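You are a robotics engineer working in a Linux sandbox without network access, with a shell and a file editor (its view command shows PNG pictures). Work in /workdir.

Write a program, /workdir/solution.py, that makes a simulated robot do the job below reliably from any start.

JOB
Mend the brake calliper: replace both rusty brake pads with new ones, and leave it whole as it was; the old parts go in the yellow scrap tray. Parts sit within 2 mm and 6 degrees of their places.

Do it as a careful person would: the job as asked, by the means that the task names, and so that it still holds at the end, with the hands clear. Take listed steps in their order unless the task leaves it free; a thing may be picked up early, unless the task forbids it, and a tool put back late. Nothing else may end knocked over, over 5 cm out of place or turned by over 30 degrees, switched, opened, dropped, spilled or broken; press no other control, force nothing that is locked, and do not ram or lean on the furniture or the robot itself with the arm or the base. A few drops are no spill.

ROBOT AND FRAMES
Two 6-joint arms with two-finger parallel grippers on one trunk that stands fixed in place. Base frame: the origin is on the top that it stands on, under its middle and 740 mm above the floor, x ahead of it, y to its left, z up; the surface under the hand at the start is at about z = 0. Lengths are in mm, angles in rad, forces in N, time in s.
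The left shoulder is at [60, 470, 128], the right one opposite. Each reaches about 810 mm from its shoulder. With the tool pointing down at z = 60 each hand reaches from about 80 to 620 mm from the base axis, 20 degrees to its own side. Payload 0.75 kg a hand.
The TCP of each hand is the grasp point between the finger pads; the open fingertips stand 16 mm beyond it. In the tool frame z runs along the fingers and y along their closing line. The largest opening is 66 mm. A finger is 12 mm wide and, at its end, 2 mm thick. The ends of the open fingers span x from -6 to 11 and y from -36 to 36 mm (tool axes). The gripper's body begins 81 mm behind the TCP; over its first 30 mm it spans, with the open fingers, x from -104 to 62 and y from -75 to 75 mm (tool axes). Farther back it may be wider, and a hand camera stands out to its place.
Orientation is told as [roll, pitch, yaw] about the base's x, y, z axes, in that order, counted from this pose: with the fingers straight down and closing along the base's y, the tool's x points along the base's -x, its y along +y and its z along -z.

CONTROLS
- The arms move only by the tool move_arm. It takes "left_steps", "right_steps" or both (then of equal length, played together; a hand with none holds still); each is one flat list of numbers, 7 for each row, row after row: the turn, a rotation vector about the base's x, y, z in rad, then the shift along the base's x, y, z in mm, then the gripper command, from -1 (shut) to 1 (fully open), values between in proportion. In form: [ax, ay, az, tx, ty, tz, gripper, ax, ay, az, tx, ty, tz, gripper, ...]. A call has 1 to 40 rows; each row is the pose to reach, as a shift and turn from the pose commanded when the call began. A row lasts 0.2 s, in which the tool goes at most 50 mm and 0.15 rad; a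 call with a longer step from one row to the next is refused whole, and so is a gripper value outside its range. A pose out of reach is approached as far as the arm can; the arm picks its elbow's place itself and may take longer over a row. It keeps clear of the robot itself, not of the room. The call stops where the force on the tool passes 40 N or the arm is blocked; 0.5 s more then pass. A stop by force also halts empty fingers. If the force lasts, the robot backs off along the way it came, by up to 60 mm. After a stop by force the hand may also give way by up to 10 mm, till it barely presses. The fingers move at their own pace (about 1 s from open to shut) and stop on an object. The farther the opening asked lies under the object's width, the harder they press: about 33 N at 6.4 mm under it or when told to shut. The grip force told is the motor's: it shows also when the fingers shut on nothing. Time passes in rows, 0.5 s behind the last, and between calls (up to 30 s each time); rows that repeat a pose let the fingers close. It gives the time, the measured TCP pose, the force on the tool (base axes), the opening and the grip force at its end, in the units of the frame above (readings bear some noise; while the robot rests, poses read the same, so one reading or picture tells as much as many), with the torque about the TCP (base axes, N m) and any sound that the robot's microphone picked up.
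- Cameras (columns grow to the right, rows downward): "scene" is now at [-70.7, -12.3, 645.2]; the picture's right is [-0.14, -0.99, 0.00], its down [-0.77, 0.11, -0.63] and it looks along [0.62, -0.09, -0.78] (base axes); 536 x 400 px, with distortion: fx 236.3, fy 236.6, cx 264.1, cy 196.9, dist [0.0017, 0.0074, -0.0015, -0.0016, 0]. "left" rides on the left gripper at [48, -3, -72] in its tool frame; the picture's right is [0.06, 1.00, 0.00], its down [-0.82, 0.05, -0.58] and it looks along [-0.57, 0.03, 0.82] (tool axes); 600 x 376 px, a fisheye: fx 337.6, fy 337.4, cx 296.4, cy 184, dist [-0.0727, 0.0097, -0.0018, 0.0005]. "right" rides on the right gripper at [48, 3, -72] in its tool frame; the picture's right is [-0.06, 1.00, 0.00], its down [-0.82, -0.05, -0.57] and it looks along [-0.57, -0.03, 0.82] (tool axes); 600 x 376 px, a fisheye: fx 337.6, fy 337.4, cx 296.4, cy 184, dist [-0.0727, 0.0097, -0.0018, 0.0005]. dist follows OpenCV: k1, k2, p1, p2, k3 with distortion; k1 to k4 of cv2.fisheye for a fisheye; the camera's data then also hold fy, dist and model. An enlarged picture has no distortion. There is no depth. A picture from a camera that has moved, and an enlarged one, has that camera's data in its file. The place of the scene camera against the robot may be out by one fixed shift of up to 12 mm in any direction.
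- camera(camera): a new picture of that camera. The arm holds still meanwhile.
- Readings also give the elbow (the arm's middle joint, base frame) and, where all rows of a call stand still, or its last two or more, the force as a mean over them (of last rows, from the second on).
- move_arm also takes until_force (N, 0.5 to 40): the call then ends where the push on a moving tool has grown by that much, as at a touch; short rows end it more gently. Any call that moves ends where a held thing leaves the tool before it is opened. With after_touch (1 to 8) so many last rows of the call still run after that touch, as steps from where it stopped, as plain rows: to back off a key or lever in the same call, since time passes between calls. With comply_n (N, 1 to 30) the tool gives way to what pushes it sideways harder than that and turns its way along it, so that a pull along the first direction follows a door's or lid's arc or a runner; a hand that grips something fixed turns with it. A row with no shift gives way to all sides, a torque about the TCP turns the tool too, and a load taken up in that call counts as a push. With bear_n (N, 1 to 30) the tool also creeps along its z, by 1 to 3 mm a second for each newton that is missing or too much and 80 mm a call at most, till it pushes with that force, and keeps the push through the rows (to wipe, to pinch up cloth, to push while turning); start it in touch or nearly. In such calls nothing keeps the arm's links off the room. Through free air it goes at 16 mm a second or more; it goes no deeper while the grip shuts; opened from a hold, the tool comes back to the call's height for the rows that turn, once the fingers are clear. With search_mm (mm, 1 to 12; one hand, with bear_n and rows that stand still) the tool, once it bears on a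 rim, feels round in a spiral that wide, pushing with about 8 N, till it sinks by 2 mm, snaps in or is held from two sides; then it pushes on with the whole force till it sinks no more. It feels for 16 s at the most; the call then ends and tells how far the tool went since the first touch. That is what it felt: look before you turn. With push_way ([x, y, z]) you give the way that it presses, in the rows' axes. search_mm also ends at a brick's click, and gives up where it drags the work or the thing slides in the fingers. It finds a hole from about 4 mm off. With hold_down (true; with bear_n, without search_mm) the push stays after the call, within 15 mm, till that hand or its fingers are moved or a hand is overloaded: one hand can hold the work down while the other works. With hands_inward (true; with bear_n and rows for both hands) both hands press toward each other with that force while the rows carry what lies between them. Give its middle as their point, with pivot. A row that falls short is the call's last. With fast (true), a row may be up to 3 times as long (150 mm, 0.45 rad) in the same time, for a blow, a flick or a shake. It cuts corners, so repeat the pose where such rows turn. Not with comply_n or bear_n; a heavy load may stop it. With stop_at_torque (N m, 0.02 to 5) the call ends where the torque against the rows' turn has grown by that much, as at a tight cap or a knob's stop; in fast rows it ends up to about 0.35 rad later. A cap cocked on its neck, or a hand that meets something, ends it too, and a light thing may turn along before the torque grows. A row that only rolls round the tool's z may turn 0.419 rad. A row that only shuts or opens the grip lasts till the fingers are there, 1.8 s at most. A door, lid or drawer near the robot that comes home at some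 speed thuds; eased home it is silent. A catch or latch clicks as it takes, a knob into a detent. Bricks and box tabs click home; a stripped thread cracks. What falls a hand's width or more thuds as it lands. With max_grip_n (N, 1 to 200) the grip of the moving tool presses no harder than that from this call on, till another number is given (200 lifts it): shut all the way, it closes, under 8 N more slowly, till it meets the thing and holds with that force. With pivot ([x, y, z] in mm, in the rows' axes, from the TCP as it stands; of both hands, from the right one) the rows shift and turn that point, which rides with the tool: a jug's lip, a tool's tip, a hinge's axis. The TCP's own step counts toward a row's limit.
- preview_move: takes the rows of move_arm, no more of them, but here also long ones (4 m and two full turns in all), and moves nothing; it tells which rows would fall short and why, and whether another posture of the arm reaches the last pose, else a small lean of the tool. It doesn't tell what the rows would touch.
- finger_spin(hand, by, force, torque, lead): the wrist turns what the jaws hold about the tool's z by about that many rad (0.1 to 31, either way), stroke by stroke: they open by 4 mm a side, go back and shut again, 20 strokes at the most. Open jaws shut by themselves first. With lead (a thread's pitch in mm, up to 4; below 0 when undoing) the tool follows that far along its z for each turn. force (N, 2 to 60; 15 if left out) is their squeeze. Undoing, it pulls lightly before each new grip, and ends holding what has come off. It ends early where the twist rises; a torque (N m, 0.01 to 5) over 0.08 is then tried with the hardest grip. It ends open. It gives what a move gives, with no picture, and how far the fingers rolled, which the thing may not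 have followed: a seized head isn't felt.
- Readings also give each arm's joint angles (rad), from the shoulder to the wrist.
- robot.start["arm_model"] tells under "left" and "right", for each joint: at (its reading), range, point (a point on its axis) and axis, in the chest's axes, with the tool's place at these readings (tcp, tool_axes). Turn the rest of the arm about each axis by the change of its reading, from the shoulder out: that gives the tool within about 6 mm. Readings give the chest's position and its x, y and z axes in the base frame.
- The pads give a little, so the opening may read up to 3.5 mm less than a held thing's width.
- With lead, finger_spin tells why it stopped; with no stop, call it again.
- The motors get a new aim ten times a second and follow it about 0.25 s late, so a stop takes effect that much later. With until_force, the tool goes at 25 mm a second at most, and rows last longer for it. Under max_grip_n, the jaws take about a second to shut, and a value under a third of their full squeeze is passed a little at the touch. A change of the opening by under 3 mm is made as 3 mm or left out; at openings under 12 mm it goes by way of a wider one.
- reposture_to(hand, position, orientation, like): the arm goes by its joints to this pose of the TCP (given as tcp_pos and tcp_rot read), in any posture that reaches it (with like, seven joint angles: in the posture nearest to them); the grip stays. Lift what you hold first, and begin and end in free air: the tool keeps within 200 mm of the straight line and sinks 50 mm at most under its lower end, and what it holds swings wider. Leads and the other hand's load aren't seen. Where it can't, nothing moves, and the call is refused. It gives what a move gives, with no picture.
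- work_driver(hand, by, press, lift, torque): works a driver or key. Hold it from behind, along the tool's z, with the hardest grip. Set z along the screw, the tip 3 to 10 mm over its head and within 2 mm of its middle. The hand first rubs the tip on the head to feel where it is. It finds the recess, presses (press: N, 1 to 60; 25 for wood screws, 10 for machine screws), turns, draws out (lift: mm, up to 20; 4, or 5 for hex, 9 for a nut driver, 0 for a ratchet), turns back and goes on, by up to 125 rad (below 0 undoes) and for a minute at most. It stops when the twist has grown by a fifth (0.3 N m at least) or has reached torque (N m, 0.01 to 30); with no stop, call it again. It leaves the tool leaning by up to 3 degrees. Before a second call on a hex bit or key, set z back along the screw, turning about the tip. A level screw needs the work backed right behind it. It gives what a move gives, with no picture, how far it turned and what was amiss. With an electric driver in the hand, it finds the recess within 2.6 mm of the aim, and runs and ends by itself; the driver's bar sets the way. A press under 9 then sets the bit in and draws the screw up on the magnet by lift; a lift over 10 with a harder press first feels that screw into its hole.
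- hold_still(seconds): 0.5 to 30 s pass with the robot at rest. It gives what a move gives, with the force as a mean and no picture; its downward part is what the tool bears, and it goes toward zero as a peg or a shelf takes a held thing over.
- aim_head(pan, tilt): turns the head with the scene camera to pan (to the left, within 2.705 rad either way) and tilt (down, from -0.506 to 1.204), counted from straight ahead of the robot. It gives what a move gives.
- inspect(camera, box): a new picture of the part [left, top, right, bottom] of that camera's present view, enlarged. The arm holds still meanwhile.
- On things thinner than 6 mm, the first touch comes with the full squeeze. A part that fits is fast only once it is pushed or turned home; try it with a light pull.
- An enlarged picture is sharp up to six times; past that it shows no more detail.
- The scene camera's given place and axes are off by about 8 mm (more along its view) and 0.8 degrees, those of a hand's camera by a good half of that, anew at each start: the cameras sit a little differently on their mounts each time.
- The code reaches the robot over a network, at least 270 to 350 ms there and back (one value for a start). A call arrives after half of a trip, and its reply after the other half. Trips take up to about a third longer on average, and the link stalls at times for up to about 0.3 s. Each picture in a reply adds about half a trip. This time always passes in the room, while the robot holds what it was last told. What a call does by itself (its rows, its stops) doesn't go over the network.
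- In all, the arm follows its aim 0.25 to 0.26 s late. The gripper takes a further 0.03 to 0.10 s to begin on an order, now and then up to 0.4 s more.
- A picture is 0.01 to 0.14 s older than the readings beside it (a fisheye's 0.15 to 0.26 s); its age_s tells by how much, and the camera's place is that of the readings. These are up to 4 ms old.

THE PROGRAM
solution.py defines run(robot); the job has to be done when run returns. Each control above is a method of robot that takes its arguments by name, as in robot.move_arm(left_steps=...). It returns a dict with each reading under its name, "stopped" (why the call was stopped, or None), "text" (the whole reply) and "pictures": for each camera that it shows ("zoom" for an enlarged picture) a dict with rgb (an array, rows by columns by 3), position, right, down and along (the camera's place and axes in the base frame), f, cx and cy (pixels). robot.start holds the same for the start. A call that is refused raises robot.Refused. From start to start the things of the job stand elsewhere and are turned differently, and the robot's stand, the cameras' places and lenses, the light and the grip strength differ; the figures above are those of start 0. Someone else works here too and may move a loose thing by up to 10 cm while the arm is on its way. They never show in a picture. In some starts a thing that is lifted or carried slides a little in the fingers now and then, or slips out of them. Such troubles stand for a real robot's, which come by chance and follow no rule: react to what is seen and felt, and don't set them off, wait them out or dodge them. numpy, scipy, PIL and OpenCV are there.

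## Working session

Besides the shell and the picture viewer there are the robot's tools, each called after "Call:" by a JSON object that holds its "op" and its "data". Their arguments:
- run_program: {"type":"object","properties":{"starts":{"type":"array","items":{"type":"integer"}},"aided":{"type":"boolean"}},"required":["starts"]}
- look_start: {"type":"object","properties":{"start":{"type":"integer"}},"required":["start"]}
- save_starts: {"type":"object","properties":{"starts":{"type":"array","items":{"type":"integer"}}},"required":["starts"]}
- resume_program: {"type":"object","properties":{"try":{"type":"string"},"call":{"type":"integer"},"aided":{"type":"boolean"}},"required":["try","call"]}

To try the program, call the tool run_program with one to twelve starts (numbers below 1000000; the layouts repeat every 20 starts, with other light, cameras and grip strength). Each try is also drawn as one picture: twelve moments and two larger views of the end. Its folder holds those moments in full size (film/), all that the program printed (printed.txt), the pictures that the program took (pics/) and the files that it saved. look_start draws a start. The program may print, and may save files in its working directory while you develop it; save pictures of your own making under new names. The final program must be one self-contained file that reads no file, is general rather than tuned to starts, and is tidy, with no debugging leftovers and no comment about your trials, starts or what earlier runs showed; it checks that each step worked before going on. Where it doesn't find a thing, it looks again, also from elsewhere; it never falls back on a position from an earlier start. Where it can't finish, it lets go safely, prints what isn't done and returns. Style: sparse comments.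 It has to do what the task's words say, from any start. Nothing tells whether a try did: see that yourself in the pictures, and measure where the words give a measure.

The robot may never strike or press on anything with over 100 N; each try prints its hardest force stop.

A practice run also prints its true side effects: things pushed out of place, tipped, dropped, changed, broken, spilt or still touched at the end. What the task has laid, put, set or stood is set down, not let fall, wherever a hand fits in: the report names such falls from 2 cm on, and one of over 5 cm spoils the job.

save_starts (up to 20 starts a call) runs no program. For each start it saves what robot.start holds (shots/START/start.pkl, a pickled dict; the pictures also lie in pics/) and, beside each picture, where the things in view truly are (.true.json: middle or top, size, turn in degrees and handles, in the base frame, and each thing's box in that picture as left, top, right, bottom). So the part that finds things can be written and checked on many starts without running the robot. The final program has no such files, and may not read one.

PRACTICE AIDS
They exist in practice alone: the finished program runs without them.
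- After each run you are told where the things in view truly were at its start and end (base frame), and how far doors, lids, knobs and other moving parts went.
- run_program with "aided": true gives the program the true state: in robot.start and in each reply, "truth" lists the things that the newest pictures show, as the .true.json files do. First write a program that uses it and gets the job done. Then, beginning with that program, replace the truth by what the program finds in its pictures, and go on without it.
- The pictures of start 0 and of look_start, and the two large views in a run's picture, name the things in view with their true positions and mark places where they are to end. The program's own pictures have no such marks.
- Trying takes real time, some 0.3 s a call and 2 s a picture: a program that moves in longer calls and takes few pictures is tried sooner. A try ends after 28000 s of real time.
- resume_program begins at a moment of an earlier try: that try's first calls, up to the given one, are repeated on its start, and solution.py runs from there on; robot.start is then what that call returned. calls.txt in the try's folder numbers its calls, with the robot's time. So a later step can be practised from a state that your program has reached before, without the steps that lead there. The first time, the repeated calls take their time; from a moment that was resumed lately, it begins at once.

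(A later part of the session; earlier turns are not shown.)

Call:
{"op": "run_program", "data": {"starts": [1200,2201,3202,4203,5204,6205,7206,8207,9208,10209]}}

```text
start 1200: the program ran to its end; ended at 467 s after 327 calls; force stops 0; side effects: none; picture: runs/040_start1200/film.png
truly, at the start (base frame, mm): new brake pad middle [249.0, -272.0, 31.0], turned 81.0 degrees; new brake pad middle [241.0, -319.0, 31.0], turned -99.0 degrees; pad pin middle [245.0, -77.0, 81.0], turned -90.0 degrees; rusty brake pad middle [245.0, -64.0, 66.0], turned 90.0 degrees; rusty brake pad middle [245.0, -76.0, 66.0], turned -90.0 degrees; yellow scrap tray top [225.0, 150.0, 4.0], turned -90.0 degrees; pad stand middle [245.0, -296.0, 10.0], turned -99.0 degrees; leaflet middle [478.0, -204.0, 133.0], turned -85.0 degrees; spring bolt middle [275.0, 635.0, 15.0], turned -90.0 degrees; pin rest middle [175.0, -256.0, 7.0], turned -90.0 degrees; spring bolt middle [235.0, 635.0, 15.0], turned -90.0 degrees; spring bolt middle [195.0, 635.0, 15.0], turned -90.0 degrees; bolt block middle [215.0, 635.0, 8.0], turned -90.0 degrees; spring bolt middle [155.0, 635.0, 15.0], turned -90.0 degrees; steel plate middle [310.0, 745.0, 13.0], turned -90.0 degrees; plate rest middle [310.0, 745.0, 6.0], turned -90.0 degrees
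truly, at the end (base frame, mm): new brake pad middle [245.0, -64.0, 65.0], turned 90.0 degrees; new brake pad middle [245.0, -76.0, 66.0], turned -90.0 degrees; pad pin middle [245.0, -77.0, 81.0], turned -32.0 degrees; rusty brake pad middle [224.0, 178.0, 8.0], turned 114.0 degrees; rusty brake pad middle [224.0, 114.0, 8.0], turned -84.0 degrees; yellow scrap tray top [225.0, 150.0, 4.0], turned -90.0 degrees; pad stand middle [245.0, -296.0, 10.0], turned -99.0 degrees; pin rest middle [175.0, -256.0, 7.0], turned -90.0 degrees; spring bolt middle [235.0, 635.0, 15.0], turned -90.0 degrees; roller weight middle [254.0, -616.0, 16.0], turned -180.0 degrees; spring bolt middle [195.0, 635.0, 15.0], turned -90.0 degrees; spring bolt middle [275.0, 635.0, 15.0], turned -90.0 degrees; roller weight middle [197.0, -616.0, 16.0], turned 0.0 degrees; slide guide middle [324.0, -600.0, 9.0], turned 0.0 degrees; bolt block middle [215.0, 635.0, 8.0], turned -90.0 degrees; spring bolt middle [155.0, 635.0, 15.0], turned -90.0 degrees
Done.

start 2201: the program ran to its end; ended at 473 s after 320 calls; force stops 0; side effects: none; picture: runs/040_start2201/film.png
truly, at the start (base frame, mm): new brake pad middle [355.0, -171.0, 31.0], turned 92.0 degrees; new brake pad middle [357.0, -219.0, 31.0], turned -88.0 degrees; pad pin middle [295.0, -27.0, 81.0], turned -90.0 degrees; rusty brake pad middle [295.0, -14.0, 66.0], turned 90.0 degrees; rusty brake pad middle [295.0, -26.0, 66.0], turned -90.0 degrees; yellow scrap tray top [275.0, 200.0, 4.0], turned -90.0 degrees; pad stand middle [356.0, -195.0, 10.0], turned -88.0 degrees; pin rest middle [225.0, -206.0, 7.0], turned -90.0 degrees; scrap tray middle [275.0, 200.0, 14.0], turned -90.0 degrees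; leaflet middle [548.0, -106.0, 133.0], turned -85.0 degrees; slide guide middle [373.0, -550.0, 9.0], turned 0.0 degrees
truly, at the end (base frame, mm): new brake pad middle [296.0, -14.0, 65.0], turned 90.0 degrees; new brake pad middle [295.0, -26.0, 66.0], turned -90.0 degrees; pad pin middle [295.0, -27.0, 81.0], turned -39.0 degrees; rusty brake pad middle [277.0, 227.0, 8.0], turned 90.0 degrees; rusty brake pad middle [273.0, 161.0, 8.0], turned 104.0 degrees; yellow scrap tray top [275.0, 200.0, 4.0], turned -90.0 degrees; roller weight middle [246.0, -566.0, 16.0], turned 0.0 degrees; roller weight middle [304.0, -566.0, 16.0], turned -180.0 degrees; roller weight middle [246.0, -610.0, 16.0], turned 0.0 degrees; slide guide middle [373.0, -550.0, 9.0], turned 0.0 degrees; roller weight middle [304.0, -610.0, 16.0], turned -180.0 degrees; roller board middle [275.0, -610.0, 4.0], turned -90.0 degrees; slide guide middle [373.0, -600.0, 9.0], turned 0.0 degrees; roller weight middle [246.0, -654.0, 16.0], turned 0.0 degrees; pin rest middle [227.0, -204.0, 7.0], turned -90.0 degrees; scrap tray middle [275.0, 200.0, 14.0], turned -90.0 degrees
Done.

start 3202: the program ran to its end; ended at 482 s after 317 calls; force stops 0; side effects: none; picture: runs/040_start3202/film.png
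truly, at the start (base frame, mm): new brake pad middle [316.0, -162.0, 31.0], turned 108.0 degrees; new brake pad middle [331.0, -207.0, 31.0], turned -72.0 degrees; pad pin middle [295.0, 23.0, 81.0], turned -90.0 degrees; rusty brake pad middle [295.0, 36.0, 66.0], turned 90.0 degrees; rusty brake pad middle [295.0, 24.0, 66.0], turned -90.0 degrees; yellow scrap tray top [275.0, 250.0, 4.0], turned -90.0 degrees; pad stand middle [324.0, -185.0, 10.0], turned -72.0 degrees; pin rest middle [225.0, -156.0, 7.0], turned -90.0 degrees; leaflet middle [555.0, -116.0, 133.0], turned -85.0 degrees; scrap tray middle [275.0, 250.0, 14.0], turned -90.0 degrees; slide guide middle [373.0, -500.0, 9.0], turned 0.0 degrees; roller weight middle [304.0, -516.0, 16.0], turned -180.0 degrees; roller weight middle [246.0, -516.0, 16.0], turned 0.0 degrees
truly, at the end (base frame, mm): new brake pad middle [295.0, 36.0, 65.0], turned 90.0 degrees; new brake pad middle [295.0, 24.0, 66.0], turned -90.0 degrees; pad pin middle [295.0, 23.0, 81.0], turned -25.0 degrees; rusty brake pad middle [275.0, 280.0, 8.0], turned 76.0 degrees; rusty brake pad middle [274.0, 214.0, 8.0], turned -2.0 degrees; yellow scrap tray top [275.0, 250.0, 4.0], turned -90.0 degrees; roller weight middle [246.0, -516.0, 16.0], turned 0.0 degrees; roller weight middle [304.0, -516.0, 16.0], turned -180.0 degrees; roller weight middle [246.0, -560.0, 16.0], turned 0.0 degrees; roller weight middle [304.0, -560.0, 16.0], turned -180.0 degrees; roller board middle [275.0, -560.0, 4.0], turned -90.0 degrees; slide guide middle [373.0, -500.0, 9.0], turned 0.0 degrees; scrap tray middle [275.0, 250.0, 14.0], turned -90.0 degrees; roller weight middle [246.0, -604.0, 16.0], turned 0.0 degrees; slide guide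 middle [373.0, -550.0, 9.0], turned 0.0 degrees; roller weight middle [304.0, -604.0, 16.0], turned -180.0 degrees
Done.

start 4203: the program ran to its end; ended at 484 s after 349 calls; force stops 0; side effects: none; picture: runs/040_start4203/film.png
truly, at the start (base frame, mm): new brake pad middle [197.0, -232.0, 31.0], turned 66.0 degrees; new brake pad middle [178.0, -275.0, 31.0], turned -114.0 degrees; pad pin middle [145.0, -77.0, 81.0], turned -90.0 degrees; rusty brake pad middle [145.0, -64.0, 66.0], turned 90.0 degrees; rusty brake pad middle [145.0, -76.0, 66.0], turned -90.0 degrees; yellow scrap tray top [125.0, 150.0, 4.0], turned -90.0 degrees; leaflet middle [371.0, -180.0, 133.0], turned -90.0 degrees; pad stand middle [188.0, -253.0, 10.0], turned -114.0 degrees; slide guide middle [224.0, -600.0, 9.0], turned 0.0 degrees; roller weight middle [154.0, -616.0, 16.0], turned -180.0 degrees; slide guide middle [224.0, -650.0, 9.0], turned 0.0 degrees; spring bolt middle [175.0, 635.0, 15.0], turned -90.0 degrees; pin rest middle [75.0, -256.0, 7.0], turned -90.0 degrees; roller weight middle [97.0, -616.0, 16.0], turned 0.0 degrees; roller weight middle [154.0, -660.0, 16.0], turned -180.0 degrees; slide guide middle [224.0, -700.0, 9.0], turned 0.0 degrees
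truly, at the end (base frame, mm): new brake pad middle [145.0, -64.0, 66.0], turned 90.0 degrees; new brake pad middle [145.0, -76.0, 66.0], turned -90.0 degrees; pad pin middle [145.0, -77.0, 81.0], turned -28.0 degrees; rusty brake pad middle [122.0, 178.0, 8.0], turned -155.0 degrees; rusty brake pad middle [125.0, 123.0, 8.0], turned 136.0 degrees; yellow scrap tray top [125.0, 150.0, 4.0], turned -90.0 degrees; pad stand middle [187.0, -256.0, 10.0], turned -115.0 degrees; slide guide middle [224.0, -600.0, 9.0], turned 0.0 degrees; roller weight middle [154.0, -616.0, 16.0], turned -180.0 degrees; spring bolt middle [175.0, 635.0, 15.0], turned -90.0 degrees; spring bolt middle [135.0, 635.0, 15.0], turned -90.0 degrees; slide guide middle [224.0, -650.0, 9.0], turned 0.0 degrees; roller weight middle [97.0, -616.0, 16.0], turned 0.0 degrees; leaflet middle [371.0, -180.0, 133.0], turned -90.0 degrees; bolt block middle [115.0, 635.0, 8.0], turned -90.0 degrees; pin rest middle [75.0, -253.0, 7.0], turned -90.0 degrees
Done.

start 5204: the program ran to its end; ended at 501 s after 330 calls; force stops 0; side effects: none; picture: runs/040_start5204/film.png
truly, at the start (base frame, mm): new brake pad middle [296.0, -165.0, 31.0], turned 53.0 degrees; new brake pad middle [268.0, -203.0, 31.0], turned -127.0 degrees; pad pin middle [245.0, 23.0, 81.0], turned -90.0 degrees; rusty brake pad middle [245.0, 36.0, 66.0], turned 90.0 degrees; rusty brake pad middle [245.0, 24.0, 66.0], turned -90.0 degrees; yellow scrap tray top [225.0, 250.0, 4.0], turned -90.0 degrees; leaflet middle [501.0, -139.0, 133.0], turned -82.0 degrees; pad stand middle [282.0, -184.0, 10.0], turned -127.0 degrees; scrap tray middle [225.0, 250.0, 14.0], turned -90.0 degrees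; pin rest middle [175.0, -156.0, 7.0], turned -90.0 degrees; slide guide middle [323.0, -500.0, 9.0], turned 0.0 degrees
truly, at the end (base frame, mm): new brake pad middle [246.0, 37.0, 66.0], turned 90.0 degrees; new brake pad middle [245.0, 24.0, 66.0], turned -90.0 degrees; pad pin middle [245.0, 23.0, 81.0], turned -165.0 degrees; rusty brake pad middle [226.0, 288.0, 8.0], turned 82.0 degrees; rusty brake pad middle [223.0, 213.0, 8.0], turned -94.0 degrees; yellow scrap tray top [225.0, 250.0, 4.0], turned -90.0 degrees; roller weight middle [196.0, -516.0, 16.0], turned 0.0 degrees; roller weight middle [254.0, -516.0, 16.0], turned -180.0 degrees; slide guide middle [323.0, -500.0, 9.0], turned 0.0 degrees; roller weight middle [196.0, -560.0, 16.0], turned 0.0 degrees; roller weight middle [254.0, -560.0, 16.0], turned -180.0 degrees; roller board middle [225.0, -560.0, 4.0], turned -90.0 degrees; scrap tray middle [225.0, 250.0, 14.0], turned -90.0 degrees; slide guide middle [323.0, -550.0, 9.0], turned 0.0 degrees; roller weight middle [196.0, -604.0, 16.0], turned 0.0 degrees; roller weight middle [254.0, -604.0, 16.0], turned -180.0 degrees
Done.

start 6205: the program ran to its end; ended at 449 s after 314 calls; force stops 0; side effects: none; picture: runs/040_start6205/film.png
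truly, at the start (base frame, mm): new brake pad middle [232.0, -201.0, 31.0], turned 109.0 degrees; new brake pad middle [248.0, -246.0, 31.0], turned -71.0 degrees; pad pin middle [195.0, -77.0, 81.0], turned -90.0 degrees; rusty brake pad middle [195.0, -64.0, 66.0], turned 90.0 degrees; rusty brake pad middle [195.0, -76.0, 66.0], turned -90.0 degrees; yellow scrap tray top [175.0, 150.0, 4.0], turned -90.0 degrees; leaflet middle [414.0, -217.0, 133.0], turned -94.0 degrees; pad stand middle [240.0, -224.0, 10.0], turned -71.0 degrees; pin rest middle [125.0, -256.0, 7.0], turned -90.0 degrees; spring bolt middle [225.0, 635.0, 15.0], turned -90.0 degrees; spring bolt middle [185.0, 635.0, 15.0], turned -90.0 degrees; bolt block middle [165.0, 635.0, 8.0], turned -90.0 degrees; spring bolt middle [145.0, 635.0, 15.0], turned -90.0 degrees; steel plate middle [260.0, 745.0, 13.0], turned -90.0 degrees; plate rest middle [260.0, 745.0, 6.0], turned -90.0 degrees; slide guide middle [273.0, -600.0, 9.0], turned 0.0 degrees
truly, at the end (base frame, mm): new brake pad middle [195.0, -64.0, 66.0], turned 90.0 degrees; new brake pad middle [195.0, -76.0, 66.0], turned -90.0 degrees; pad pin middle [195.0, -77.0, 81.0], turned 2.0 degrees; rusty brake pad middle [174.0, 181.0, 8.0], turned 121.0 degrees; rusty brake pad middle [172.0, 114.0, 8.0], turned -77.0 degrees; yellow scrap tray top [175.0, 150.0, 4.0], turned -90.0 degrees; slide guide middle [273.0, -600.0, 9.0], turned 0.0 degrees; roller weight middle [204.0, -616.0, 16.0], turned -180.0 degrees; spring bolt middle [225.0, 635.0, 15.0], turned -90.0 degrees; pad stand middle [240.0, -224.0, 10.0], turned -71.0 degrees; spring bolt middle [185.0, 635.0, 15.0], turned -90.0 degrees; pin rest middle [126.0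, -256.0, 7.0], turned -89.0 degrees; roller weight middle [146.0, -616.0, 16.0], turned 0.0 degrees; spring bolt middle [145.0, 635.0, 15.0], turned -90.0 degrees; bolt block middle [165.0, 635.0, 8.0], turned -90.0 degrees; leaflet middle [414.0, -217.0, 133.0], turned -94.0 degrees
Done.

start 7206: the program ran to its end; ended at 516 s after 372 calls; force stops 0; side effects: none; picture: runs/040_start7206/film.png
truly, at the start (base frame, mm): new brake pad middle [338.0, -129.0, 31.0], turned 69.0 degrees; new brake pad middle [321.0, -174.0, 31.0], turned -111.0 degrees; pad pin middle [295.0, 23.0, 81.0], turned -90.0 degrees; rusty brake pad middle [295.0, 36.0, 66.0], turned 90.0 degrees; rusty brake pad middle [295.0, 24.0, 66.0], turned -90.0 degrees; yellow scrap tray top [275.0, 250.0, 4.0], turned -90.0 degrees; pad stand middle [330.0, -151.0, 10.0], turned -111.0 degrees; leaflet middle [525.0, -85.0, 133.0], turned -91.0 degrees; scrap tray middle [275.0, 250.0, 14.0], turned -90.0 degrees; pin rest middle [225.0, -156.0, 7.0], turned -90.0 degrees
truly, at the end (base frame, mm): new brake pad middle [294.0, 36.0, 66.0], turned 90.0 degrees; new brake pad middle [294.0, 24.0, 66.0], turned -90.0 degrees; pad pin middle [295.0, 23.0, 81.0], turned -51.0 degrees; rusty brake pad middle [275.0, 285.0, 8.0], turned 100.0 degrees; rusty brake pad middle [276.0, 213.0, 8.0], turned -125.0 degrees; yellow scrap tray top [275.0, 250.0, 4.0], turned -90.0 degrees; roller weight middle [247.0, -516.0, 16.0], turned 0.0 degrees; roller weight middle [304.0, -516.0, 16.0], turned -180.0 degrees; roller weight middle [247.0, -560.0, 16.0], turned 0.0 degrees; roller weight middle [304.0, -560.0, 16.0], turned -180.0 degrees; roller board middle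 [275.0, -560.0, 4.0], turned -90.0 degrees; scrap tray middle [275.0, 250.0, 14.0], turned -90.0 degrees; slide guide middle [374.0, -500.0, 9.0], turned 0.0 degrees; roller weight middle [247.0, -604.0, 16.0], turned 0.0 degrees; roller weight middle [304.0, -604.0, 16.0], turned -180.0 degrees; slide guide middle [374.0, -550.0, 9.0], turned 0.0 degrees
Done.

start 8207: the program ran to its end; ended at 477 s after 337 calls; force stops 0; side effects: none; picture: runs/040_start8207/film.png
truly, at the start (base frame, mm): new brake pad middle [330.0, -221.0, 31.0], turned 93.0 degrees; new brake pad middle [333.0, -268.0, 31.0], turned -87.0 degrees; pad pin middle [295.0, -27.0, 81.0], turned -90.0 degrees; rusty brake pad middle [295.0, -14.0, 66.0], turned 90.0 degrees; rusty brake pad middle [295.0, -26.0, 66.0], turned -90.0 degrees; yellow scrap tray top [275.0, 200.0, 4.0], turned -90.0 degrees; pad stand middle [332.0, -244.0, 10.0], turned -87.0 degrees; scrap tray middle [275.0, 200.0, 14.0], turned -90.0 degrees; leaflet middle [533.0, -109.0, 133.0], turned -96.0 degrees; pin rest middle [225.0, -206.0, 7.0], turned -90.0 degrees; slide guide middle [373.0, -550.0, 9.0], turned 0.0 degrees; roller weight middle [304.0, -566.0, 16.0], turned -180.0 degrees; roller weight middle [246.0, -566.0, 16.0], turned 0.0 degrees; slide guide middle [373.0, -600.0, 9.0], turned 0.0 degrees; roller weight middle [304.0, -610.0, 16.0], turned -180.0 degrees; roller board middle [275.0, -610.0, 4.0], turned -90.0 degrees
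truly, at the end (base frame, mm): new brake pad middle [296.0, -14.0, 66.0], turned 90.0 degrees; new brake pad middle [295.0, -26.0, 66.0], turned -90.0 degrees; pad pin middle [295.0, -27.0, 81.0], turned -39.0 degrees; rusty brake pad middle [274.0, 237.0, 8.0], turned 46.0 degrees; rusty brake pad middle [272.0, 164.0, 8.0], turned -57.0 degrees; yellow scrap tray top [275.0, 200.0, 4.0], turned -90.0 degrees; roller weight middle [246.0, -566.0, 16.0], turned 0.0 degrees; roller weight middle [304.0, -566.0, 16.0], turned -180.0 degrees; roller weight middle [246.0, -610.0, 16.0], turned 0.0 degrees; slide guide middle [373.0, -550.0, 9.0], turned 0.0 degrees; roller weight middle [304.0, -610.0, 16.0], turned -180.0 degrees; roller board middle [275.0, -610.0, 4.0], turned -90.0 degrees; pad stand middle [332.0, -244.0, 10.0], turned -87.0 degrees; scrap tray middle [275.0, 200.0, 14.0], turned -90.0 degrees; pin rest middle [225.0, -205.0, 7.0], turned -90.0 degrees; roller weight middle [246.0, -654.0, 16.0], turned 0.0 degrees
Done.

start 9208: the program ran to its end; ended at 481 s after 330 calls; force stops 0; side effects: none; picture: runs/040_start9208/film.png
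truly, at the start (base frame, mm): new brake pad middle [333.0, -120.0, 31.0], turned 126.0 degrees; new brake pad middle [361.0, -159.0, 31.0], turned -54.0 degrees; pad pin middle [295.0, 23.0, 81.0], turned -90.0 degrees; rusty brake pad middle [295.0, 36.0, 66.0], turned 90.0 degrees; rusty brake pad middle [295.0, 24.0, 66.0], turned -90.0 degrees; yellow scrap tray top [275.0, 250.0, 4.0], turned -90.0 degrees; pad stand middle [347.0, -139.0, 10.0], turned -54.0 degrees; pin rest middle [225.0, -156.0, 7.0], turned -90.0 degrees; scrap tray middle [275.0, 250.0, 14.0], turned -90.0 degrees; leaflet middle [558.0, -65.0, 133.0], turned -92.0 degrees; slide guide middle [373.0, -500.0, 9.0], turned 0.0 degrees
truly, at the end (base frame, mm): new brake pad middle [295.0, 36.0, 65.0], turned 90.0 degrees; new brake pad middle [295.0, 24.0, 66.0], turned -90.0 degrees; pad pin middle [295.0, 23.0, 81.0], turned -38.0 degrees; rusty brake pad middle [273.0, 278.0, 8.0], turned 80.0 degrees; rusty brake pad middle [275.0, 213.0, 8.0], turned 64.0 degrees; yellow scrap tray top [275.0, 250.0, 4.0], turned -90.0 degrees; roller weight middle [246.0, -516.0, 16.0], turned 0.0 degrees; roller weight middle [304.0, -516.0, 16.0], turned -180.0 degrees; roller weight middle [246.0, -560.0, 16.0], turned 0.0 degrees; roller weight middle [304.0, -560.0, 16.0], turned -180.0 degrees; roller board middle [275.0, -560.0, 4.0], turned -90.0 degrees; slide guide middle [373.0, -500.0, 9.0], turned 0.0 degrees; scrap tray middle [275.0, 250.0, 14.0], turned -90.0 degrees; roller weight middle [246.0, -604.0, 16.0], turned 0.0 degrees; roller weight middle [304.0, -604.0, 16.0], turned -180.0 degrees; slide guide middle [373.0, -550.0, 9.0], turned 0.0 degrees
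Done.

start 10209: the program ran to its end; ended at 577 s after 390 calls; force stops 0; side effects: none; picture: runs/040_start10209/film.png
truly, at the start (base frame, mm): new brake pad middle [290.0, -73.0, 31.0], turned 91.0 degrees; new brake pad middle [292.0, -121.0, 31.0], turned -89.0 degrees; pad pin middle [245.0, 73.0, 81.0], turned -90.0 degrees; rusty brake pad middle [245.0, 86.0, 66.0], turned 90.0 degrees; rusty brake pad middle [245.0, 74.0, 66.0], turned -90.0 degrees; yellow scrap tray top [225.0, 300.0, 4.0], turned -90.0 degrees; pad stand middle [291.0, -97.0, 10.0], turned -89.0 degrees; leaflet middle [467.0, -115.0, 133.0], turned -84.0 degrees; pin rest middle [175.0, -106.0, 7.0], turned -90.0 degrees; scrap tray middle [225.0, 300.0, 14.0], turned -90.0 degrees
truly, at the end (base frame, mm): new brake pad middle [245.0, 86.0, 65.0], turned 90.0 degrees; new brake pad middle [246.0, 74.0, 65.0], turned -90.0 degrees; pad pin middle [245.0, 73.0, 81.0], turned 21.0 degrees; rusty brake pad middle [223.0, 332.0, 8.0], turned 58.0 degrees; rusty brake pad middle [223.0, 264.0, 8.0], turned -27.0 degrees; yellow scrap tray top [225.0, 300.0, 4.0], turned -90.0 degrees; roller weight middle [254.0, -466.0, 16.0], turned -180.0 degrees; roller weight middle [196.0, -466.0, 16.0], turned 0.0 degrees; roller weight middle [254.0, -510.0, 16.0], turned -180.0 degrees; roller weight middle [196.0, -510.0, 16.0], turned 0.0 degrees; slide guide middle [323.0, -450.0, 9.0], turned 0.0 degrees; roller board middle [225.0, -510.0, 4.0], turned -90.0 degrees; scrap tray middle [225.0, 300.0, 14.0], turned -90.0 degrees; slide guide middle [323.0, -500.0, 9.0], turned 0.0 degrees; roller weight middle [254.0, -554.0, 16.0], turned -180.0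 degrees; roller weight middle [196.0, -554.0, 16.0], turned 0.0 degrees
Done.
```

```bash
cd /workdir && ls runs/040_start10209 runs/040_start10209/film && head -5 runs/040_start10209/calls.txt | cut -c1-250; for d in runs/040_*; do echo "$d: holds=$(grep -c hold_still $d/calls.txt) left=$(grep -ci 'left the tool' $d/calls.txt) stopped=$(grep -ci 'stopped' $d/calls.txt)"; done; ls runs/040_start10209/pics | tail -6
```

```text
runs/040_start10209:
calls.txt
film
film.png
pics
printed.txt
solution.py

runs/040_start10209/film:
00_0s.png
01_18s.png
02_49s.png
03_71s.png
04_95s.png
05_120s.png
06_168s.png
07_231s.png
08_293s.png
09_362s.png
10_502s.png
11_577s.png
1 6.9 s move_arm
2 7.3 s inspect
3 13.1 s move_arm
4 13.5 s inspect
5 15.3 s camera
runs/040_start10209: holds=0 left=0 stopped=0
runs/040_start1200: holds=1 left=0 stopped=0
runs/040_start2201: holds=0 left=0 stopped=0
runs/040_start3202: holds=1 left=0 stopped=0
runs/040_start4203: holds=0 left=0 stopped=0
runs/040_start5204: holds=0 left=0 stopped=0
runs/040_start6205: holds=0 left=0 stopped=0
runs/040_start7206: holds=0 left=0 stopped=0
runs/040_start8207: holds=0 left=0 stopped=0
runs/040_start9208: holds=0 left=0 stopped=0
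418_zoom.json
418_zoom.png
431_zoom.json
431_zoom.png
432_zoom.json
432_zoom.png
```

Call:
{"op": "run_program", "data": {"starts": [11210,12211,13212,14213,15214,16215,17216,18217,19218,20219]}}

```text
start 11210: the program ran to its end; ended at 466 s after 329 calls; force stops 0; side effects: none; picture: runs/041_start11210/film.png
truly, at the start (base frame, mm): new brake pad middle [200.0, -274.0, 31.0], turned 83.0 degrees; new brake pad middle [194.0, -321.0, 31.0], turned -97.0 degrees; pad pin middle [195.0, -77.0, 81.0], turned -90.0 degrees; rusty brake pad middle [195.0, -64.0, 66.0], turned 90.0 degrees; rusty brake pad middle [195.0, -76.0, 66.0], turned -90.0 degrees; yellow scrap tray top [175.0, 150.0, 4.0], turned -90.0 degrees; slide guide middle [274.0, -600.0, 9.0], turned 0.0 degrees; pad stand middle [197.0, -298.0, 10.0], turned -97.0 degrees; spring bolt middle [225.0, 635.0, 15.0], turned -90.0 degrees; leaflet middle [428.0, -147.0, 133.0], turned -87.0 degrees; roller weight middle [204.0, -616.0, 16.0], turned -180.0 degrees; slide guide middle [274.0, -650.0, 9.0], turned 0.0 degrees; spring bolt middle [185.0, 635.0, 15.0], turned -90.0 degrees; roller weight middle [204.0, -660.0, 16.0], turned -180.0 degrees; roller weight middle [147.0, -616.0, 16.0], turned 0.0 degrees; bolt block middle [165.0, 635.0, 8.0], turned -90.0 degrees
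truly, at the end (base frame, mm): new brake pad middle [196.0, -64.0, 66.0], turned 90.0 degrees; new brake pad middle [196.0, -76.0, 66.0], turned -90.0 degrees; pad pin middle [195.0, -77.0, 81.0], turned -111.0 degrees; rusty brake pad middle [174.0, 180.0, 8.0], turned 117.0 degrees; rusty brake pad middle [173.0, 116.0, 8.0], turned -78.0 degrees; yellow scrap tray top [175.0, 150.0, 4.0], turned -90.0 degrees; pad stand middle [197.0, -298.0, 10.0], turned -97.0 degrees; slide guide middle [274.0, -600.0, 9.0], turned 0.0 degrees; roller weight middle [204.0, -616.0, 16.0], turned -180.0 degrees; spring bolt middle [225.0, 635.0, 15.0], turned -90.0 degrees; roller weight middle [147.0, -616.0, 16.0], turned 0.0 degrees; spring bolt middle [185.0, 635.0, 15.0], turned -90.0 degrees; pin rest middle [123.0, -255.0, 7.0], turned -90.0 degrees; spring bolt middle [145.0, 635.0, 15.0], turned -90.0 degrees; bolt block middle [165.0, 635.0, 8.0], turned -90.0 degrees; roller weight middle [204.0, -660.0, 16.0], turned -180.0 degrees
Done.

start 12211: the program ran to its end; ended at 546 s after 365 calls; force stops 0; side effects: none; picture: runs/041_start12211/film.png
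truly, at the start (base frame, mm): new brake pad middle [368.0, -190.0, 31.0], turned 98.0 degrees; new brake pad middle [374.0, -237.0, 31.0], turned -82.0 degrees; pad pin middle [345.0, 23.0, 81.0], turned -90.0 degrees; rusty brake pad middle [345.0, 36.0, 66.0], turned 90.0 degrees; rusty brake pad middle [345.0, 24.0, 66.0], turned -90.0 degrees; yellow scrap tray top [325.0, 250.0, 4.0], turned -90.0 degrees; pin rest middle [275.0, -156.0, 7.0], turned -90.0 degrees; pad stand middle [371.0, -214.0, 10.0], turned -82.0 degrees; scrap tray middle [325.0, 250.0, 14.0], turned -90.0 degrees; leaflet middle [568.0, -98.0, 133.0], turned -89.0 degrees; roller weight middle [297.0, -516.0, 16.0], turned 0.0 degrees; roller weight middle [354.0, -516.0, 16.0], turned -180.0 degrees; slide guide middle [424.0, -500.0, 9.0], turned 0.0 degrees; roller weight middle [297.0, -560.0, 16.0], turned 0.0 degrees
truly, at the end (base frame, mm): new brake pad middle [345.0, 36.0, 66.0], turned 90.0 degrees; new brake pad middle [345.0, 24.0, 66.0], turned -90.0 degrees; pad pin middle [345.0, 23.0, 81.0], turned 0.0 degrees; rusty brake pad middle [324.0, 293.0, 8.0], turned 52.0 degrees; rusty brake pad middle [325.0, 211.0, 8.0], turned -87.0 degrees; yellow scrap tray top [325.0, 250.0, 4.0], turned -90.0 degrees; roller weight middle [297.0, -516.0, 16.0], turned 0.0 degrees; roller weight middle [297.0, -560.0, 16.0], turned 0.0 degrees; roller weight middle [354.0, -516.0, 16.0], turned -180.0 degrees; roller board middle [325.0, -560.0, 4.0], turned -90.0 degrees; roller weight middle [354.0, -560.0, 16.0], turned -180.0 degrees; roller weight middle [297.0, -604.0, 16.0], turned 0.0 degrees; scrap tray middle [325.0, 250.0, 14.0], turned -90.0 degrees; slide guide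 middle [424.0, -500.0, 9.0], turned 0.0 degrees; roller weight middle [354.0, -604.0, 16.0], turned -180.0 degrees; slide guide middle [424.0, -550.0, 9.0], turned 0.0 degrees
Done.

start 13212: the program ran to its end; ended at 466 s after 326 calls; force stops 0; side effects: none; picture: runs/041_start13212/film.png
truly, at the start (base frame, mm): new brake pad middle [370.0, -291.0, 31.0], turned 81.0 degrees; new brake pad middle [362.0, -337.0, 31.0], turned -99.0 degrees; pad pin middle [345.0, -77.0, 81.0], turned -90.0 degrees; rusty brake pad middle [345.0, -64.0, 66.0], turned 90.0 degrees; rusty brake pad middle [345.0, -76.0, 66.0], turned -90.0 degrees; yellow scrap tray top [325.0, 150.0, 4.0], turned -90.0 degrees; scrap tray middle [325.0, 150.0, 14.0], turned -90.0 degrees; pin rest middle [275.0, -256.0, 7.0], turned -90.0 degrees; pad stand middle [366.0, -314.0, 10.0], turned -99.0 degrees; leaflet middle [590.0, -92.0, 133.0], turned -84.0 degrees
truly, at the end (base frame, mm): new brake pad middle [345.0, -64.0, 66.0], turned 90.0 degrees; new brake pad middle [345.0, -76.0, 66.0], turned -90.0 degrees; pad pin middle [345.0, -77.0, 81.0], turned -38.0 degrees; rusty brake pad middle [326.0, 181.0, 8.0], turned 71.0 degrees; rusty brake pad middle [326.0, 113.0, 8.0], turned -103.0 degrees; yellow scrap tray top [325.0, 150.0, 4.0], turned -90.0 degrees; pad stand middle [366.0, -315.0, 10.0], turned -99.0 degrees; pin rest middle [275.0, -256.0, 7.0], turned -90.0 degrees; roller weight middle [297.0, -616.0, 16.0], turned 0.0 degrees; spring bolt middle [335.0, 635.0, 15.0], turned -90.0 degrees; bolt block middle [315.0, 635.0, 8.0], turned -90.0 degrees; roller weight middle [354.0, -616.0, 16.0], turned -180.0 degrees; spring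 bolt middle [375.0, 635.0, 15.0], turned -90.0 degrees; roller weight middle [297.0, -660.0, 16.0], turned 0.0 degrees; roller board middle [325.0, -660.0, 4.0], turned -90.0 degrees; slide guide middle [424.0, -600.0, 9.0], turned 0.0 degrees
Done.

start 14213: the program ran to its end; ended at 430 s after 297 calls; force stops 0; side effects: none; picture: runs/041_start14213/film.png
truly, at the start (base frame, mm): new brake pad middle [287.0, -156.0, 31.0], turned 113.0 degrees; new brake pad middle [305.0, -200.0, 31.0], turned -67.0 degrees; pad pin middle [245.0, -27.0, 81.0], turned -90.0 degrees; rusty brake pad middle [245.0, -14.0, 66.0], turned 90.0 degrees; rusty brake pad middle [245.0, -26.0, 66.0], turned -90.0 degrees; yellow scrap tray top [225.0, 200.0, 4.0], turned -90.0 degrees; pad stand middle [296.0, -178.0, 10.0], turned -67.0 degrees; scrap tray middle [225.0, 200.0, 14.0], turned -90.0 degrees; leaflet middle [501.0, -195.0, 133.0], turned -84.0 degrees; pin rest middle [175.0, -206.0, 7.0], turned -90.0 degrees; slide guide middle [323.0, -550.0, 9.0], turned 0.0 degrees
truly, at the end (base frame, mm): new brake pad middle [245.0, -14.0, 65.0], turned 90.0 degrees; new brake pad middle [245.0, -26.0, 66.0], turned -90.0 degrees; pad pin middle [245.0, -27.0, 81.0], turned -147.0 degrees; rusty brake pad middle [224.0, 234.0, 8.0], turned 70.0 degrees; rusty brake pad middle [224.0, 162.0, 8.0], turned -53.0 degrees; yellow scrap tray top [225.0, 200.0, 4.0], turned -90.0 degrees; roller weight middle [254.0, -566.0, 16.0], turned -180.0 degrees; roller weight middle [196.0, -566.0, 16.0], turned 0.0 degrees; slide guide middle [323.0, -550.0, 9.0], turned 0.0 degrees; roller weight middle [254.0, -610.0, 16.0], turned -180.0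 degrees; roller weight middle [196.0, -610.0, 16.0], turned 0.0 degrees; roller board middle [225.0, -610.0, 4.0], turned -90.0 degrees; slide guide middle [323.0, -600.0, 9.0], turned 0.0 degrees; scrap tray middle [225.0, 200.0, 14.0], turned -90.0 degrees; pin rest middle [177.0, -205.0, 7.0], turned -90.0 degrees; roller weight middle [254.0, -654.0, 16.0], turned -180.0 degrees
Done.

start 15214: the program ran to its end; ended at 489 s after 326 calls; force stops 0; side effects: none; picture: runs/041_start15214/film.png
truly, at the start (base frame, mm): new brake pad middle [286.0, -48.0, 31.0], turned 102.0 degrees; new brake pad middle [296.0, -95.0, 31.0], turned -78.0 degrees; pad pin middle [245.0, 73.0, 81.0], turned -90.0 degrees; rusty brake pad middle [245.0, 86.0, 66.0], turned 90.0 degrees; rusty brake pad middle [245.0, 74.0, 66.0], turned -90.0 degrees; yellow scrap tray top [225.0, 300.0, 4.0], turned -90.0 degrees; leaflet middle [464.0, -39.0, 133.0], turned -95.0 degrees; pad stand middle [291.0, -71.0, 10.0], turned -78.0 degrees; scrap tray middle [225.0, 300.0, 14.0], turned -90.0 degrees; pin rest middle [175.0, -106.0, 7.0], turned -90.0 degrees
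truly, at the end (base frame, mm): new brake pad middle [245.0, 86.0, 65.0], turned 90.0 degrees; new brake pad middle [244.0, 74.0, 66.0], turned -90.0 degrees; pad pin middle [245.0, 73.0, 81.0], turned -19.0 degrees; rusty brake pad middle [226.0, 338.0, 8.0], turned 85.0 degrees; rusty brake pad middle [224.0, 263.0, 8.0], turned -97.0 degrees; yellow scrap tray top [225.0, 300.0, 4.0], turned -90.0 degrees; roller weight middle [254.0, -466.0, 16.0], turned -180.0 degrees; roller weight middle [197.0, -466.0, 16.0], turned 0.0 degrees; roller weight middle [254.0, -510.0, 16.0], turned -180.0 degrees; roller weight middle [197.0, -510.0, 16.0], turned 0.0 degrees; slide guide middle [324.0, -450.0, 9.0], turned 0.0 degrees; scrap tray middle [225.0, 300.0, 14.0], turned -90.0 degrees; roller board middle [225.0, -510.0, 4.0], turned -90.0 degrees; slide guide middle [324.0, -500.0, 9.0], turned 0.0 degrees; roller weight middle [254.0, -554.0, 16.0], turned -180.0 degrees; roller weight middle [197.0, -554.0, 16.0], turned 0.0 degrees
Done.

start 16215: the program ran to its end; ended at 458 s after 318 calls; force stops 0; side effects: none; picture: runs/041_start16215/film.png
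truly, at the start (base frame, mm): new brake pad middle [309.0, -131.0, 31.0], turned 129.0 degrees; new brake pad middle [339.0, -168.0, 31.0], turned -51.0 degrees; pad pin middle [245.0, 73.0, 81.0], turned -90.0 degrees; rusty brake pad middle [245.0, 86.0, 66.0], turned 90.0 degrees; rusty brake pad middle [245.0, 74.0, 66.0], turned -90.0 degrees; yellow scrap tray top [225.0, 300.0, 4.0], turned -90.0 degrees; leaflet middle [506.0, -67.0, 133.0], turned -94.0 degrees; pad stand middle [324.0, -149.0, 10.0], turned -51.0 degrees; scrap tray middle [225.0, 300.0, 14.0], turned -90.0 degrees; pin rest middle [175.0, -106.0, 7.0], turned -90.0 degrees; slide guide middle [324.0, -450.0, 9.0], turned 0.0 degrees; roller weight middle [254.0, -466.0, 16.0], turned -180.0 degrees
truly, at the end (base frame, mm): new brake pad middle [245.0, 86.0, 65.0], turned 90.0 degrees; new brake pad middle [244.0, 74.0, 66.0], turned -90.0 degrees; pad pin middle [245.0, 73.0, 81.0], turned -125.0 degrees; rusty brake pad middle [224.0, 340.0, 8.0], turned 1.0 degrees; rusty brake pad middle [222.0, 266.0, 8.0], turned -101.0 degrees; yellow scrap tray top [225.0, 300.0, 4.0], turned -90.0 degrees; roller weight middle [254.0, -466.0, 16.0], turned -180.0 degrees; roller weight middle [197.0, -466.0, 16.0], turned 0.0 degrees; roller weight middle [254.0, -510.0, 16.0], turned -180.0 degrees; roller weight middle [197.0, -510.0, 16.0], turned 0.0 degrees; slide guide middle [324.0, -450.0, 9.0], turned 0.0 degrees; roller board middle [225.0, -510.0, 4.0], turned -90.0 degrees; scrap tray middle [225.0, 300.0, 14.0], turned -90.0 degrees; slide guide middle [324.0, -500.0, 9.0], turned 0.0 degrees; roller weight middle [254.0, -554.0, 16.0], turned -180.0 degrees; roller weight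 middle [197.0, -554.0, 16.0], turned 0.0 degrees
Done.

start 17216: the program ran to its end; ended at 447 s after 323 calls; force stops 0; side effects: none; picture: runs/041_start17216/film.png
truly, at the start (base frame, mm): new brake pad middle [169.0, -279.0, 31.0], turned 122.0 degrees; new brake pad middle [194.0, -319.0, 31.0], turned -58.0 degrees; pad pin middle [145.0, -77.0, 81.0], turned -90.0 degrees; rusty brake pad middle [145.0, -64.0, 66.0], turned 90.0 degrees; rusty brake pad middle [145.0, -76.0, 66.0], turned -90.0 degrees; yellow scrap tray top [125.0, 150.0, 4.0], turned -90.0 degrees; pad stand middle [181.0, -299.0, 10.0], turned -58.0 degrees; spring bolt middle [175.0, 635.0, 15.0], turned -90.0 degrees; spring bolt middle [135.0, 635.0, 15.0], turned -90.0 degrees; leaflet middle [366.0, -75.0, 133.0], turned -95.0 degrees; bolt block middle [115.0, 635.0, 8.0], turned -90.0 degrees; pin rest middle [75.0, -256.0, 7.0], turned -90.0 degrees; spring bolt middle [95.0, 635.0, 15.0], turned -90.0 degrees; spring bolt middle [55.0, 635.0, 15.0], turned -90.0 degrees; steel plate middle [210.0, 745.0, 13.0], turned -90.0 degrees; plate rest middle [210.0, 745.0, 6.0], turned -90.0 degrees
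truly, at the end (base frame, mm): new brake pad middle [145.0, -64.0, 65.0], turned 90.0 degrees; new brake pad middle [146.0, -76.0, 66.0], turned -90.0 degrees; pad pin middle [145.0, -77.0, 81.0], turned -3.0 degrees; rusty brake pad middle [123.0, 179.0, 8.0], turned -90.0 degrees; rusty brake pad middle [119.0, 163.0, 13.0], turned -90.0 degrees; yellow scrap tray top [125.0, 150.0, 4.0], turned -90.0 degrees; pad stand middle [182.0, -300.0, 10.0], turned -58.0 degrees; slide guide middle [224.0, -600.0, 9.0], turned 0.0 degrees; roller weight middle [154.0, -616.0, 16.0], turned -180.0 degrees; spring bolt middle [175.0, 635.0, 15.0], turned -90.0 degrees; spring bolt middle [135.0, 635.0, 15.0], turned -90.0 degrees; pin rest middle [75.0, -255.0, 7.0], turned -90.0 degrees; roller weight middle [97.0, -616.0, 16.0], turned 0.0 degrees; slide guide middle [224.0, -650.0, 9.0], turned 0.0 degrees; bolt block middle [115.0, 635.0, 8.0], turned -90.0 degrees; roller weight middle [154.0, -660.0, 16.0], turned -180.0 degrees
Done.

start 18217: the program ran to its end; ended at 496 s after 345 calls; force stops 0; side effects: none; picture: runs/041_start18217/film.png
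truly, at the start (base frame, mm): new brake pad middle [310.0, -196.0, 31.0], turned 114.0 degrees; new brake pad middle [329.0, -239.0, 31.0], turned -66.0 degrees; pad pin middle [295.0, 23.0, 81.0], turned -90.0 degrees; rusty brake pad middle [295.0, 36.0, 66.0], turned 90.0 degrees; rusty brake pad middle [295.0, 24.0, 66.0], turned -90.0 degrees; yellow scrap tray top [275.0, 250.0, 4.0], turned -90.0 degrees; pad stand middle [319.0, -218.0, 10.0], turned -66.0 degrees; pin rest middle [225.0, -156.0, 7.0], turned -90.0 degrees; scrap tray middle [275.0, 250.0, 14.0], turned -90.0 degrees; leaflet middle [549.0, -134.0, 133.0], turned -95.0 degrees; slide guide middle [373.0, -500.0, 9.0], turned 0.0 degrees; roller weight middle [304.0, -516.0, 16.0], turned -180.0 degrees; roller weight middle [246.0, -516.0, 16.0], turned 0.0 degrees; slide guide middle [373.0, -550.0, 9.0], turned 0.0 degrees; roller weight middle [304.0, -560.0, 16.0], turned -180.0 degrees
truly, at the end (base frame, mm): new brake pad middle [295.0, 36.0, 66.0], turned 90.0 degrees; new brake pad middle [296.0, 24.0, 66.0], turned -90.0 degrees; pad pin middle [295.0, 23.0, 81.0], turned -1.0 degrees; rusty brake pad middle [276.0, 281.0, 8.0], turned 88.0 degrees; rusty brake pad middle [273.0, 215.0, 8.0], turned -111.0 degrees; yellow scrap tray top [275.0, 250.0, 4.0], turned -90.0 degrees; roller weight middle [246.0, -516.0, 16.0], turned 0.0 degrees; roller weight middle [304.0, -516.0, 16.0], turned -180.0 degrees; roller weight middle [246.0, -560.0, 16.0], turned 0.0 degrees; roller weight middle [304.0, -560.0, 16.0], turned -180.0 degrees; roller board middle [275.0, -560.0, 4.0], turned -90.0 degrees; slide guide middle [373.0, -500.0, 9.0], turned 0.0 degrees; scrap tray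 middle [275.0, 250.0, 14.0], turned -90.0 degrees; roller weight middle [246.0, -604.0, 16.0], turned 0.0 degrees; roller weight middle [304.0, -604.0, 16.0], turned -180.0 degrees; slide guide middle [373.0, -550.0, 9.0], turned 0.0 degrees
Done.

start 19218: the program ran to its end; ended at 475 s after 334 calls; force stops 0; side effects: none; picture: runs/041_start19218/film.png
truly, at the start (base frame, mm): new brake pad middle [258.0, -184.0, 31.0], turned 90.0 degrees; new brake pad middle [258.0, -231.0, 31.0], turned -90.0 degrees; pad pin middle [195.0, -77.0, 81.0], turned -90.0 degrees; rusty brake pad middle [195.0, -64.0, 66.0], turned 90.0 degrees; rusty brake pad middle [195.0, -76.0, 66.0], turned -90.0 degrees; yellow scrap tray top [175.0, 150.0, 4.0], turned -90.0 degrees; leaflet middle [466.0, -258.0, 133.0], turned -90.0 degrees; pad stand middle [258.0, -207.0, 10.0], turned -90.0 degrees; scrap tray middle [175.0, 150.0, 14.0], turned -90.0 degrees; pin rest middle [125.0, -256.0, 7.0], turned -90.0 degrees; slide guide middle [273.0, -600.0, 9.0], turned 0.0 degrees; roller weight middle [204.0, -616.0, 16.0], turned -180.0 degrees; slide guide middle [273.0, -650.0, 9.0], turned 0.0 degrees; roller weight middle [146.0, -616.0, 16.0], turned 0.0 degrees
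truly, at the end (base frame, mm): new brake pad middle [195.0, -64.0, 66.0], turned 90.0 degrees; new brake pad middle [195.0, -76.0, 66.0], turned -90.0 degrees; pad pin middle [195.0, -78.0, 81.0], turned -180.0 degrees; rusty brake pad middle [175.0, 178.0, 8.0], turned 78.0 degrees; rusty brake pad middle [176.0, 114.0, 8.0], turned -99.0 degrees; yellow scrap tray top [175.0, 150.0, 4.0], turned -90.0 degrees; slide guide middle [273.0, -600.0, 9.0], turned 0.0 degrees; roller weight middle [204.0, -616.0, 16.0], turned -180.0 degrees; pin rest middle [125.0, -256.0, 7.0], turned -90.0 degrees; roller weight middle [146.0, -616.0, 16.0], turned 0.0 degrees; pad stand middle [257.0, -209.0, 10.0], turned -89.0 degrees; bolt block middle [165.0, 635.0, 8.0], turned -90.0 degrees; leaflet middle [466.0, -258.0, 133.0], turned -90.0 degrees; slide guide middle [273.0, -650.0, 9.0], turned 0.0 degrees; roller weight middle [204.0, -660.0, 16.0], turned -180.0 degrees; roller weight middle [146.0, -660.0, 16.0], turned 0.0 degrees
Done.

start 20219: the program ran to its end; ended at 514 s after 347 calls; force stops 0; side effects: none; picture: runs/041_start20219/film.png
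truly, at the start (base frame, mm): new brake pad middle [323.0, -155.0, 31.0], turned 85.0 degrees; new brake pad middle [319.0, -202.0, 31.0], turned -95.0 degrees; pad pin middle [295.0, 23.0, 81.0], turned -90.0 degrees; rusty brake pad middle [295.0, 36.0, 66.0], turned 90.0 degrees; rusty brake pad middle [295.0, 24.0, 66.0], turned -90.0 degrees; yellow scrap tray top [275.0, 250.0, 4.0], turned -90.0 degrees; pad stand middle [321.0, -179.0, 10.0], turned -95.0 degrees; pin rest middle [225.0, -156.0, 7.0], turned -90.0 degrees; leaflet middle [548.0, -138.0, 133.0], turned -81.0 degrees; scrap tray middle [275.0, 250.0, 14.0], turned -90.0 degrees; slide guide middle [373.0, -500.0, 9.0], turned 0.0 degrees; roller weight middle [304.0, -516.0, 16.0], turned -180.0 degrees; roller weight middle [246.0, -516.0, 16.0], turned 0.0 degrees
truly, at the end (base frame, mm): new brake pad middle [296.0, 36.0, 65.0], turned 90.0 degrees; new brake pad middle [295.0, 24.0, 66.0], turned -90.0 degrees; pad pin middle [295.0, 23.0, 81.0], turned 29.0 degrees; rusty brake pad middle [275.0, 278.0, 8.0], turned 93.0 degrees; rusty brake pad middle [275.0, 213.0, 8.0], turned 131.0 degrees; yellow scrap tray top [275.0, 250.0, 4.0], turned -90.0 degrees; roller weight middle [246.0, -516.0, 16.0], turned 0.0 degrees; roller weight middle [304.0, -516.0, 16.0], turned -180.0 degrees; roller weight middle [246.0, -560.0, 16.0], turned 0.0 degrees; roller weight middle [304.0, -560.0, 16.0], turned -180.0 degrees; roller board middle [275.0, -560.0, 4.0], turned -90.0 degrees; slide guide middle [373.0, -500.0, 9.0], turned 0.0 degrees; scrap tray middle [275.0, 250.0, 14.0], turned -90.0 degrees; roller weight middle [246.0, -604.0, 16.0], turned 0.0 degrees; slide guide middle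 [373.0, -550.0, 9.0], turned 0.0 degrees; roller weight middle [304.0, -604.0, 16.0], turned -180.0 degrees
Done.
```

```bash
cd /workdir; for d in runs/040_* runs/041_*; do echo "$d: $(grep hold_still $d/calls.txt | awk '{printf "%s@%ss ", $1, $2}')"; done; echo; awk '$3=="s" && $4!="move_arm"' runs/041_start17216/calls.txt | sed -n 18,62p | tr '\n' ';'; echo; ls runs/041_start17216/pics/*.png | xargs -n1 basename | tr '\n' ' '; cmp solution.py runs/041_start17216/solution.py && echo same
```

```text
runs/040_start10209: 
runs/040_start1200: 49@68.2s 
runs/040_start2201: 
runs/040_start3202: 46@63.0s 
runs/040_start4203: 
runs/040_start5204: 
runs/040_start6205: 
runs/040_start7206: 
runs/040_start8207: 
runs/040_start9208: 
runs/041_start11210: 45@62.9s 
runs/041_start12211: 359@533.2s 360@535.2s 
runs/041_start13212: 
runs/041_start14213: 
runs/041_start15214: 
runs/041_start16215: 
runs/041_start17216: 
runs/041_start18217: 47@65.5s 
runs/041_start19218: 69@87.8s 70@89.6s 99@139.5s 
runs/041_start20219: 

31 44.8 s inspect;35 48.4 s inspect;36 48.9 s inspect;38 51.2 s inspect;39 51.8 s inspect;43 56.6 s inspect;45 58.7 s inspect;47 61.0 s inspect;49 63.2 s inspect;51 65.5 s inspect;53 67.7 s inspect;55 70.0 s inspect;63 80.8 s inspect;64 81.3 s inspect;66 84.6 s inspect;67 85.5 s inspect;69 87.5 s inspect;70 88.0 s inspect;75 93.5 s inspect;76 94.0 s inspect;83 102.4 s inspect;84 103.0 s inspect;90 114.3 s inspect;92 116.2 s inspect;95 119.3 s inspect;103 128.0 s inspect;110 134.8 s inspect;112 137.3 s inspect;121 154.0 s inspect;123 157.5 s camera;125 159.5 s inspect;137 175.2 s inspect;140 192.2 s inspect;142 194.3 s inspect;146 198.7 s inspect;148 201.0 s inspect;157 217.8 s inspect;159 221.3 s camera;161 223.5 s inspect;172 240.1 s inspect;175 263.6 s inspect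;177 265.5 s inspect;181 269.5 s inspect;184 273.0 s inspect;186 275.2 s inspect;
000_left.png 000_right.png 000_scene.png 003_zoom.png 006_zoom.png 007_scene.png 008_zoom.png 009_scene.png 010_zoom.png 011_scene.png 012_zoom.png 013_scene.png 014_zoom.png 018_zoom.png 019_zoom.png 021_zoom.png 022_zoom.png 027_zoom.png 028_zoom.png 035_zoom.png 036_zoom.png 041_zoom.png 042_zoom.png 044_zoom.png 046_zoom.png 051_zoom.png 053_zoom.png 055_zoom.png 058_zoom.png 060_zoom.png 062_zoom.png 065_zoom.png 075_zoom.png 076_zoom.png 078_zoom.png 079_zoom.png 082_zoom.png 083_zoom.png 089_zoom.png 090_zoom.png 098_zoom.png 099_zoom.png 107_zoom.png 109_zoom.png 113_zoom.png 122_zoom.png 130_zoom.png 132_zoom.png 143_zoom.png 146_left.png 148_zoom.png 161_zoom.png 166_zoom.png 168_zoom.png 172_zoom.png 174_zoom.png 185_zoom.png 187_left.png 189_zoom.png 202_zoom.png 206_zoom.png 208_zoom.png 212_zoom.png 215_zoom.png 218_zoom.png 223_zoom.png 229_zoom.png 233_zoom.png 244_zoom.png 247_zoom.png 250_zoom.png 252_zoom.png 256_zoom.png 258_zoom.png 263_zoom.png 269_zoom.png 272_zoom.png 284_zoom.png 287_zoom.png 290_zoom.png 291_zoom.png 295_zoom.png 296_zoom.png 301_zoom.png 302_zoom.png 304_zoom.png 305_zoom.png 312_zoom.png 313_zoom.png 319_zoom.png 320_zoom.png 328_zoom.png 329_zoom.png 335_zoom.png 336_zoom.png 343_zoom.png 345_zoom.png 347_zoom.png 349_zoom.png 351_zoom.png 353_zoom.png 356_zoom.png 357_zoom.png 361_zoom.png 362_zoom.png same
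```

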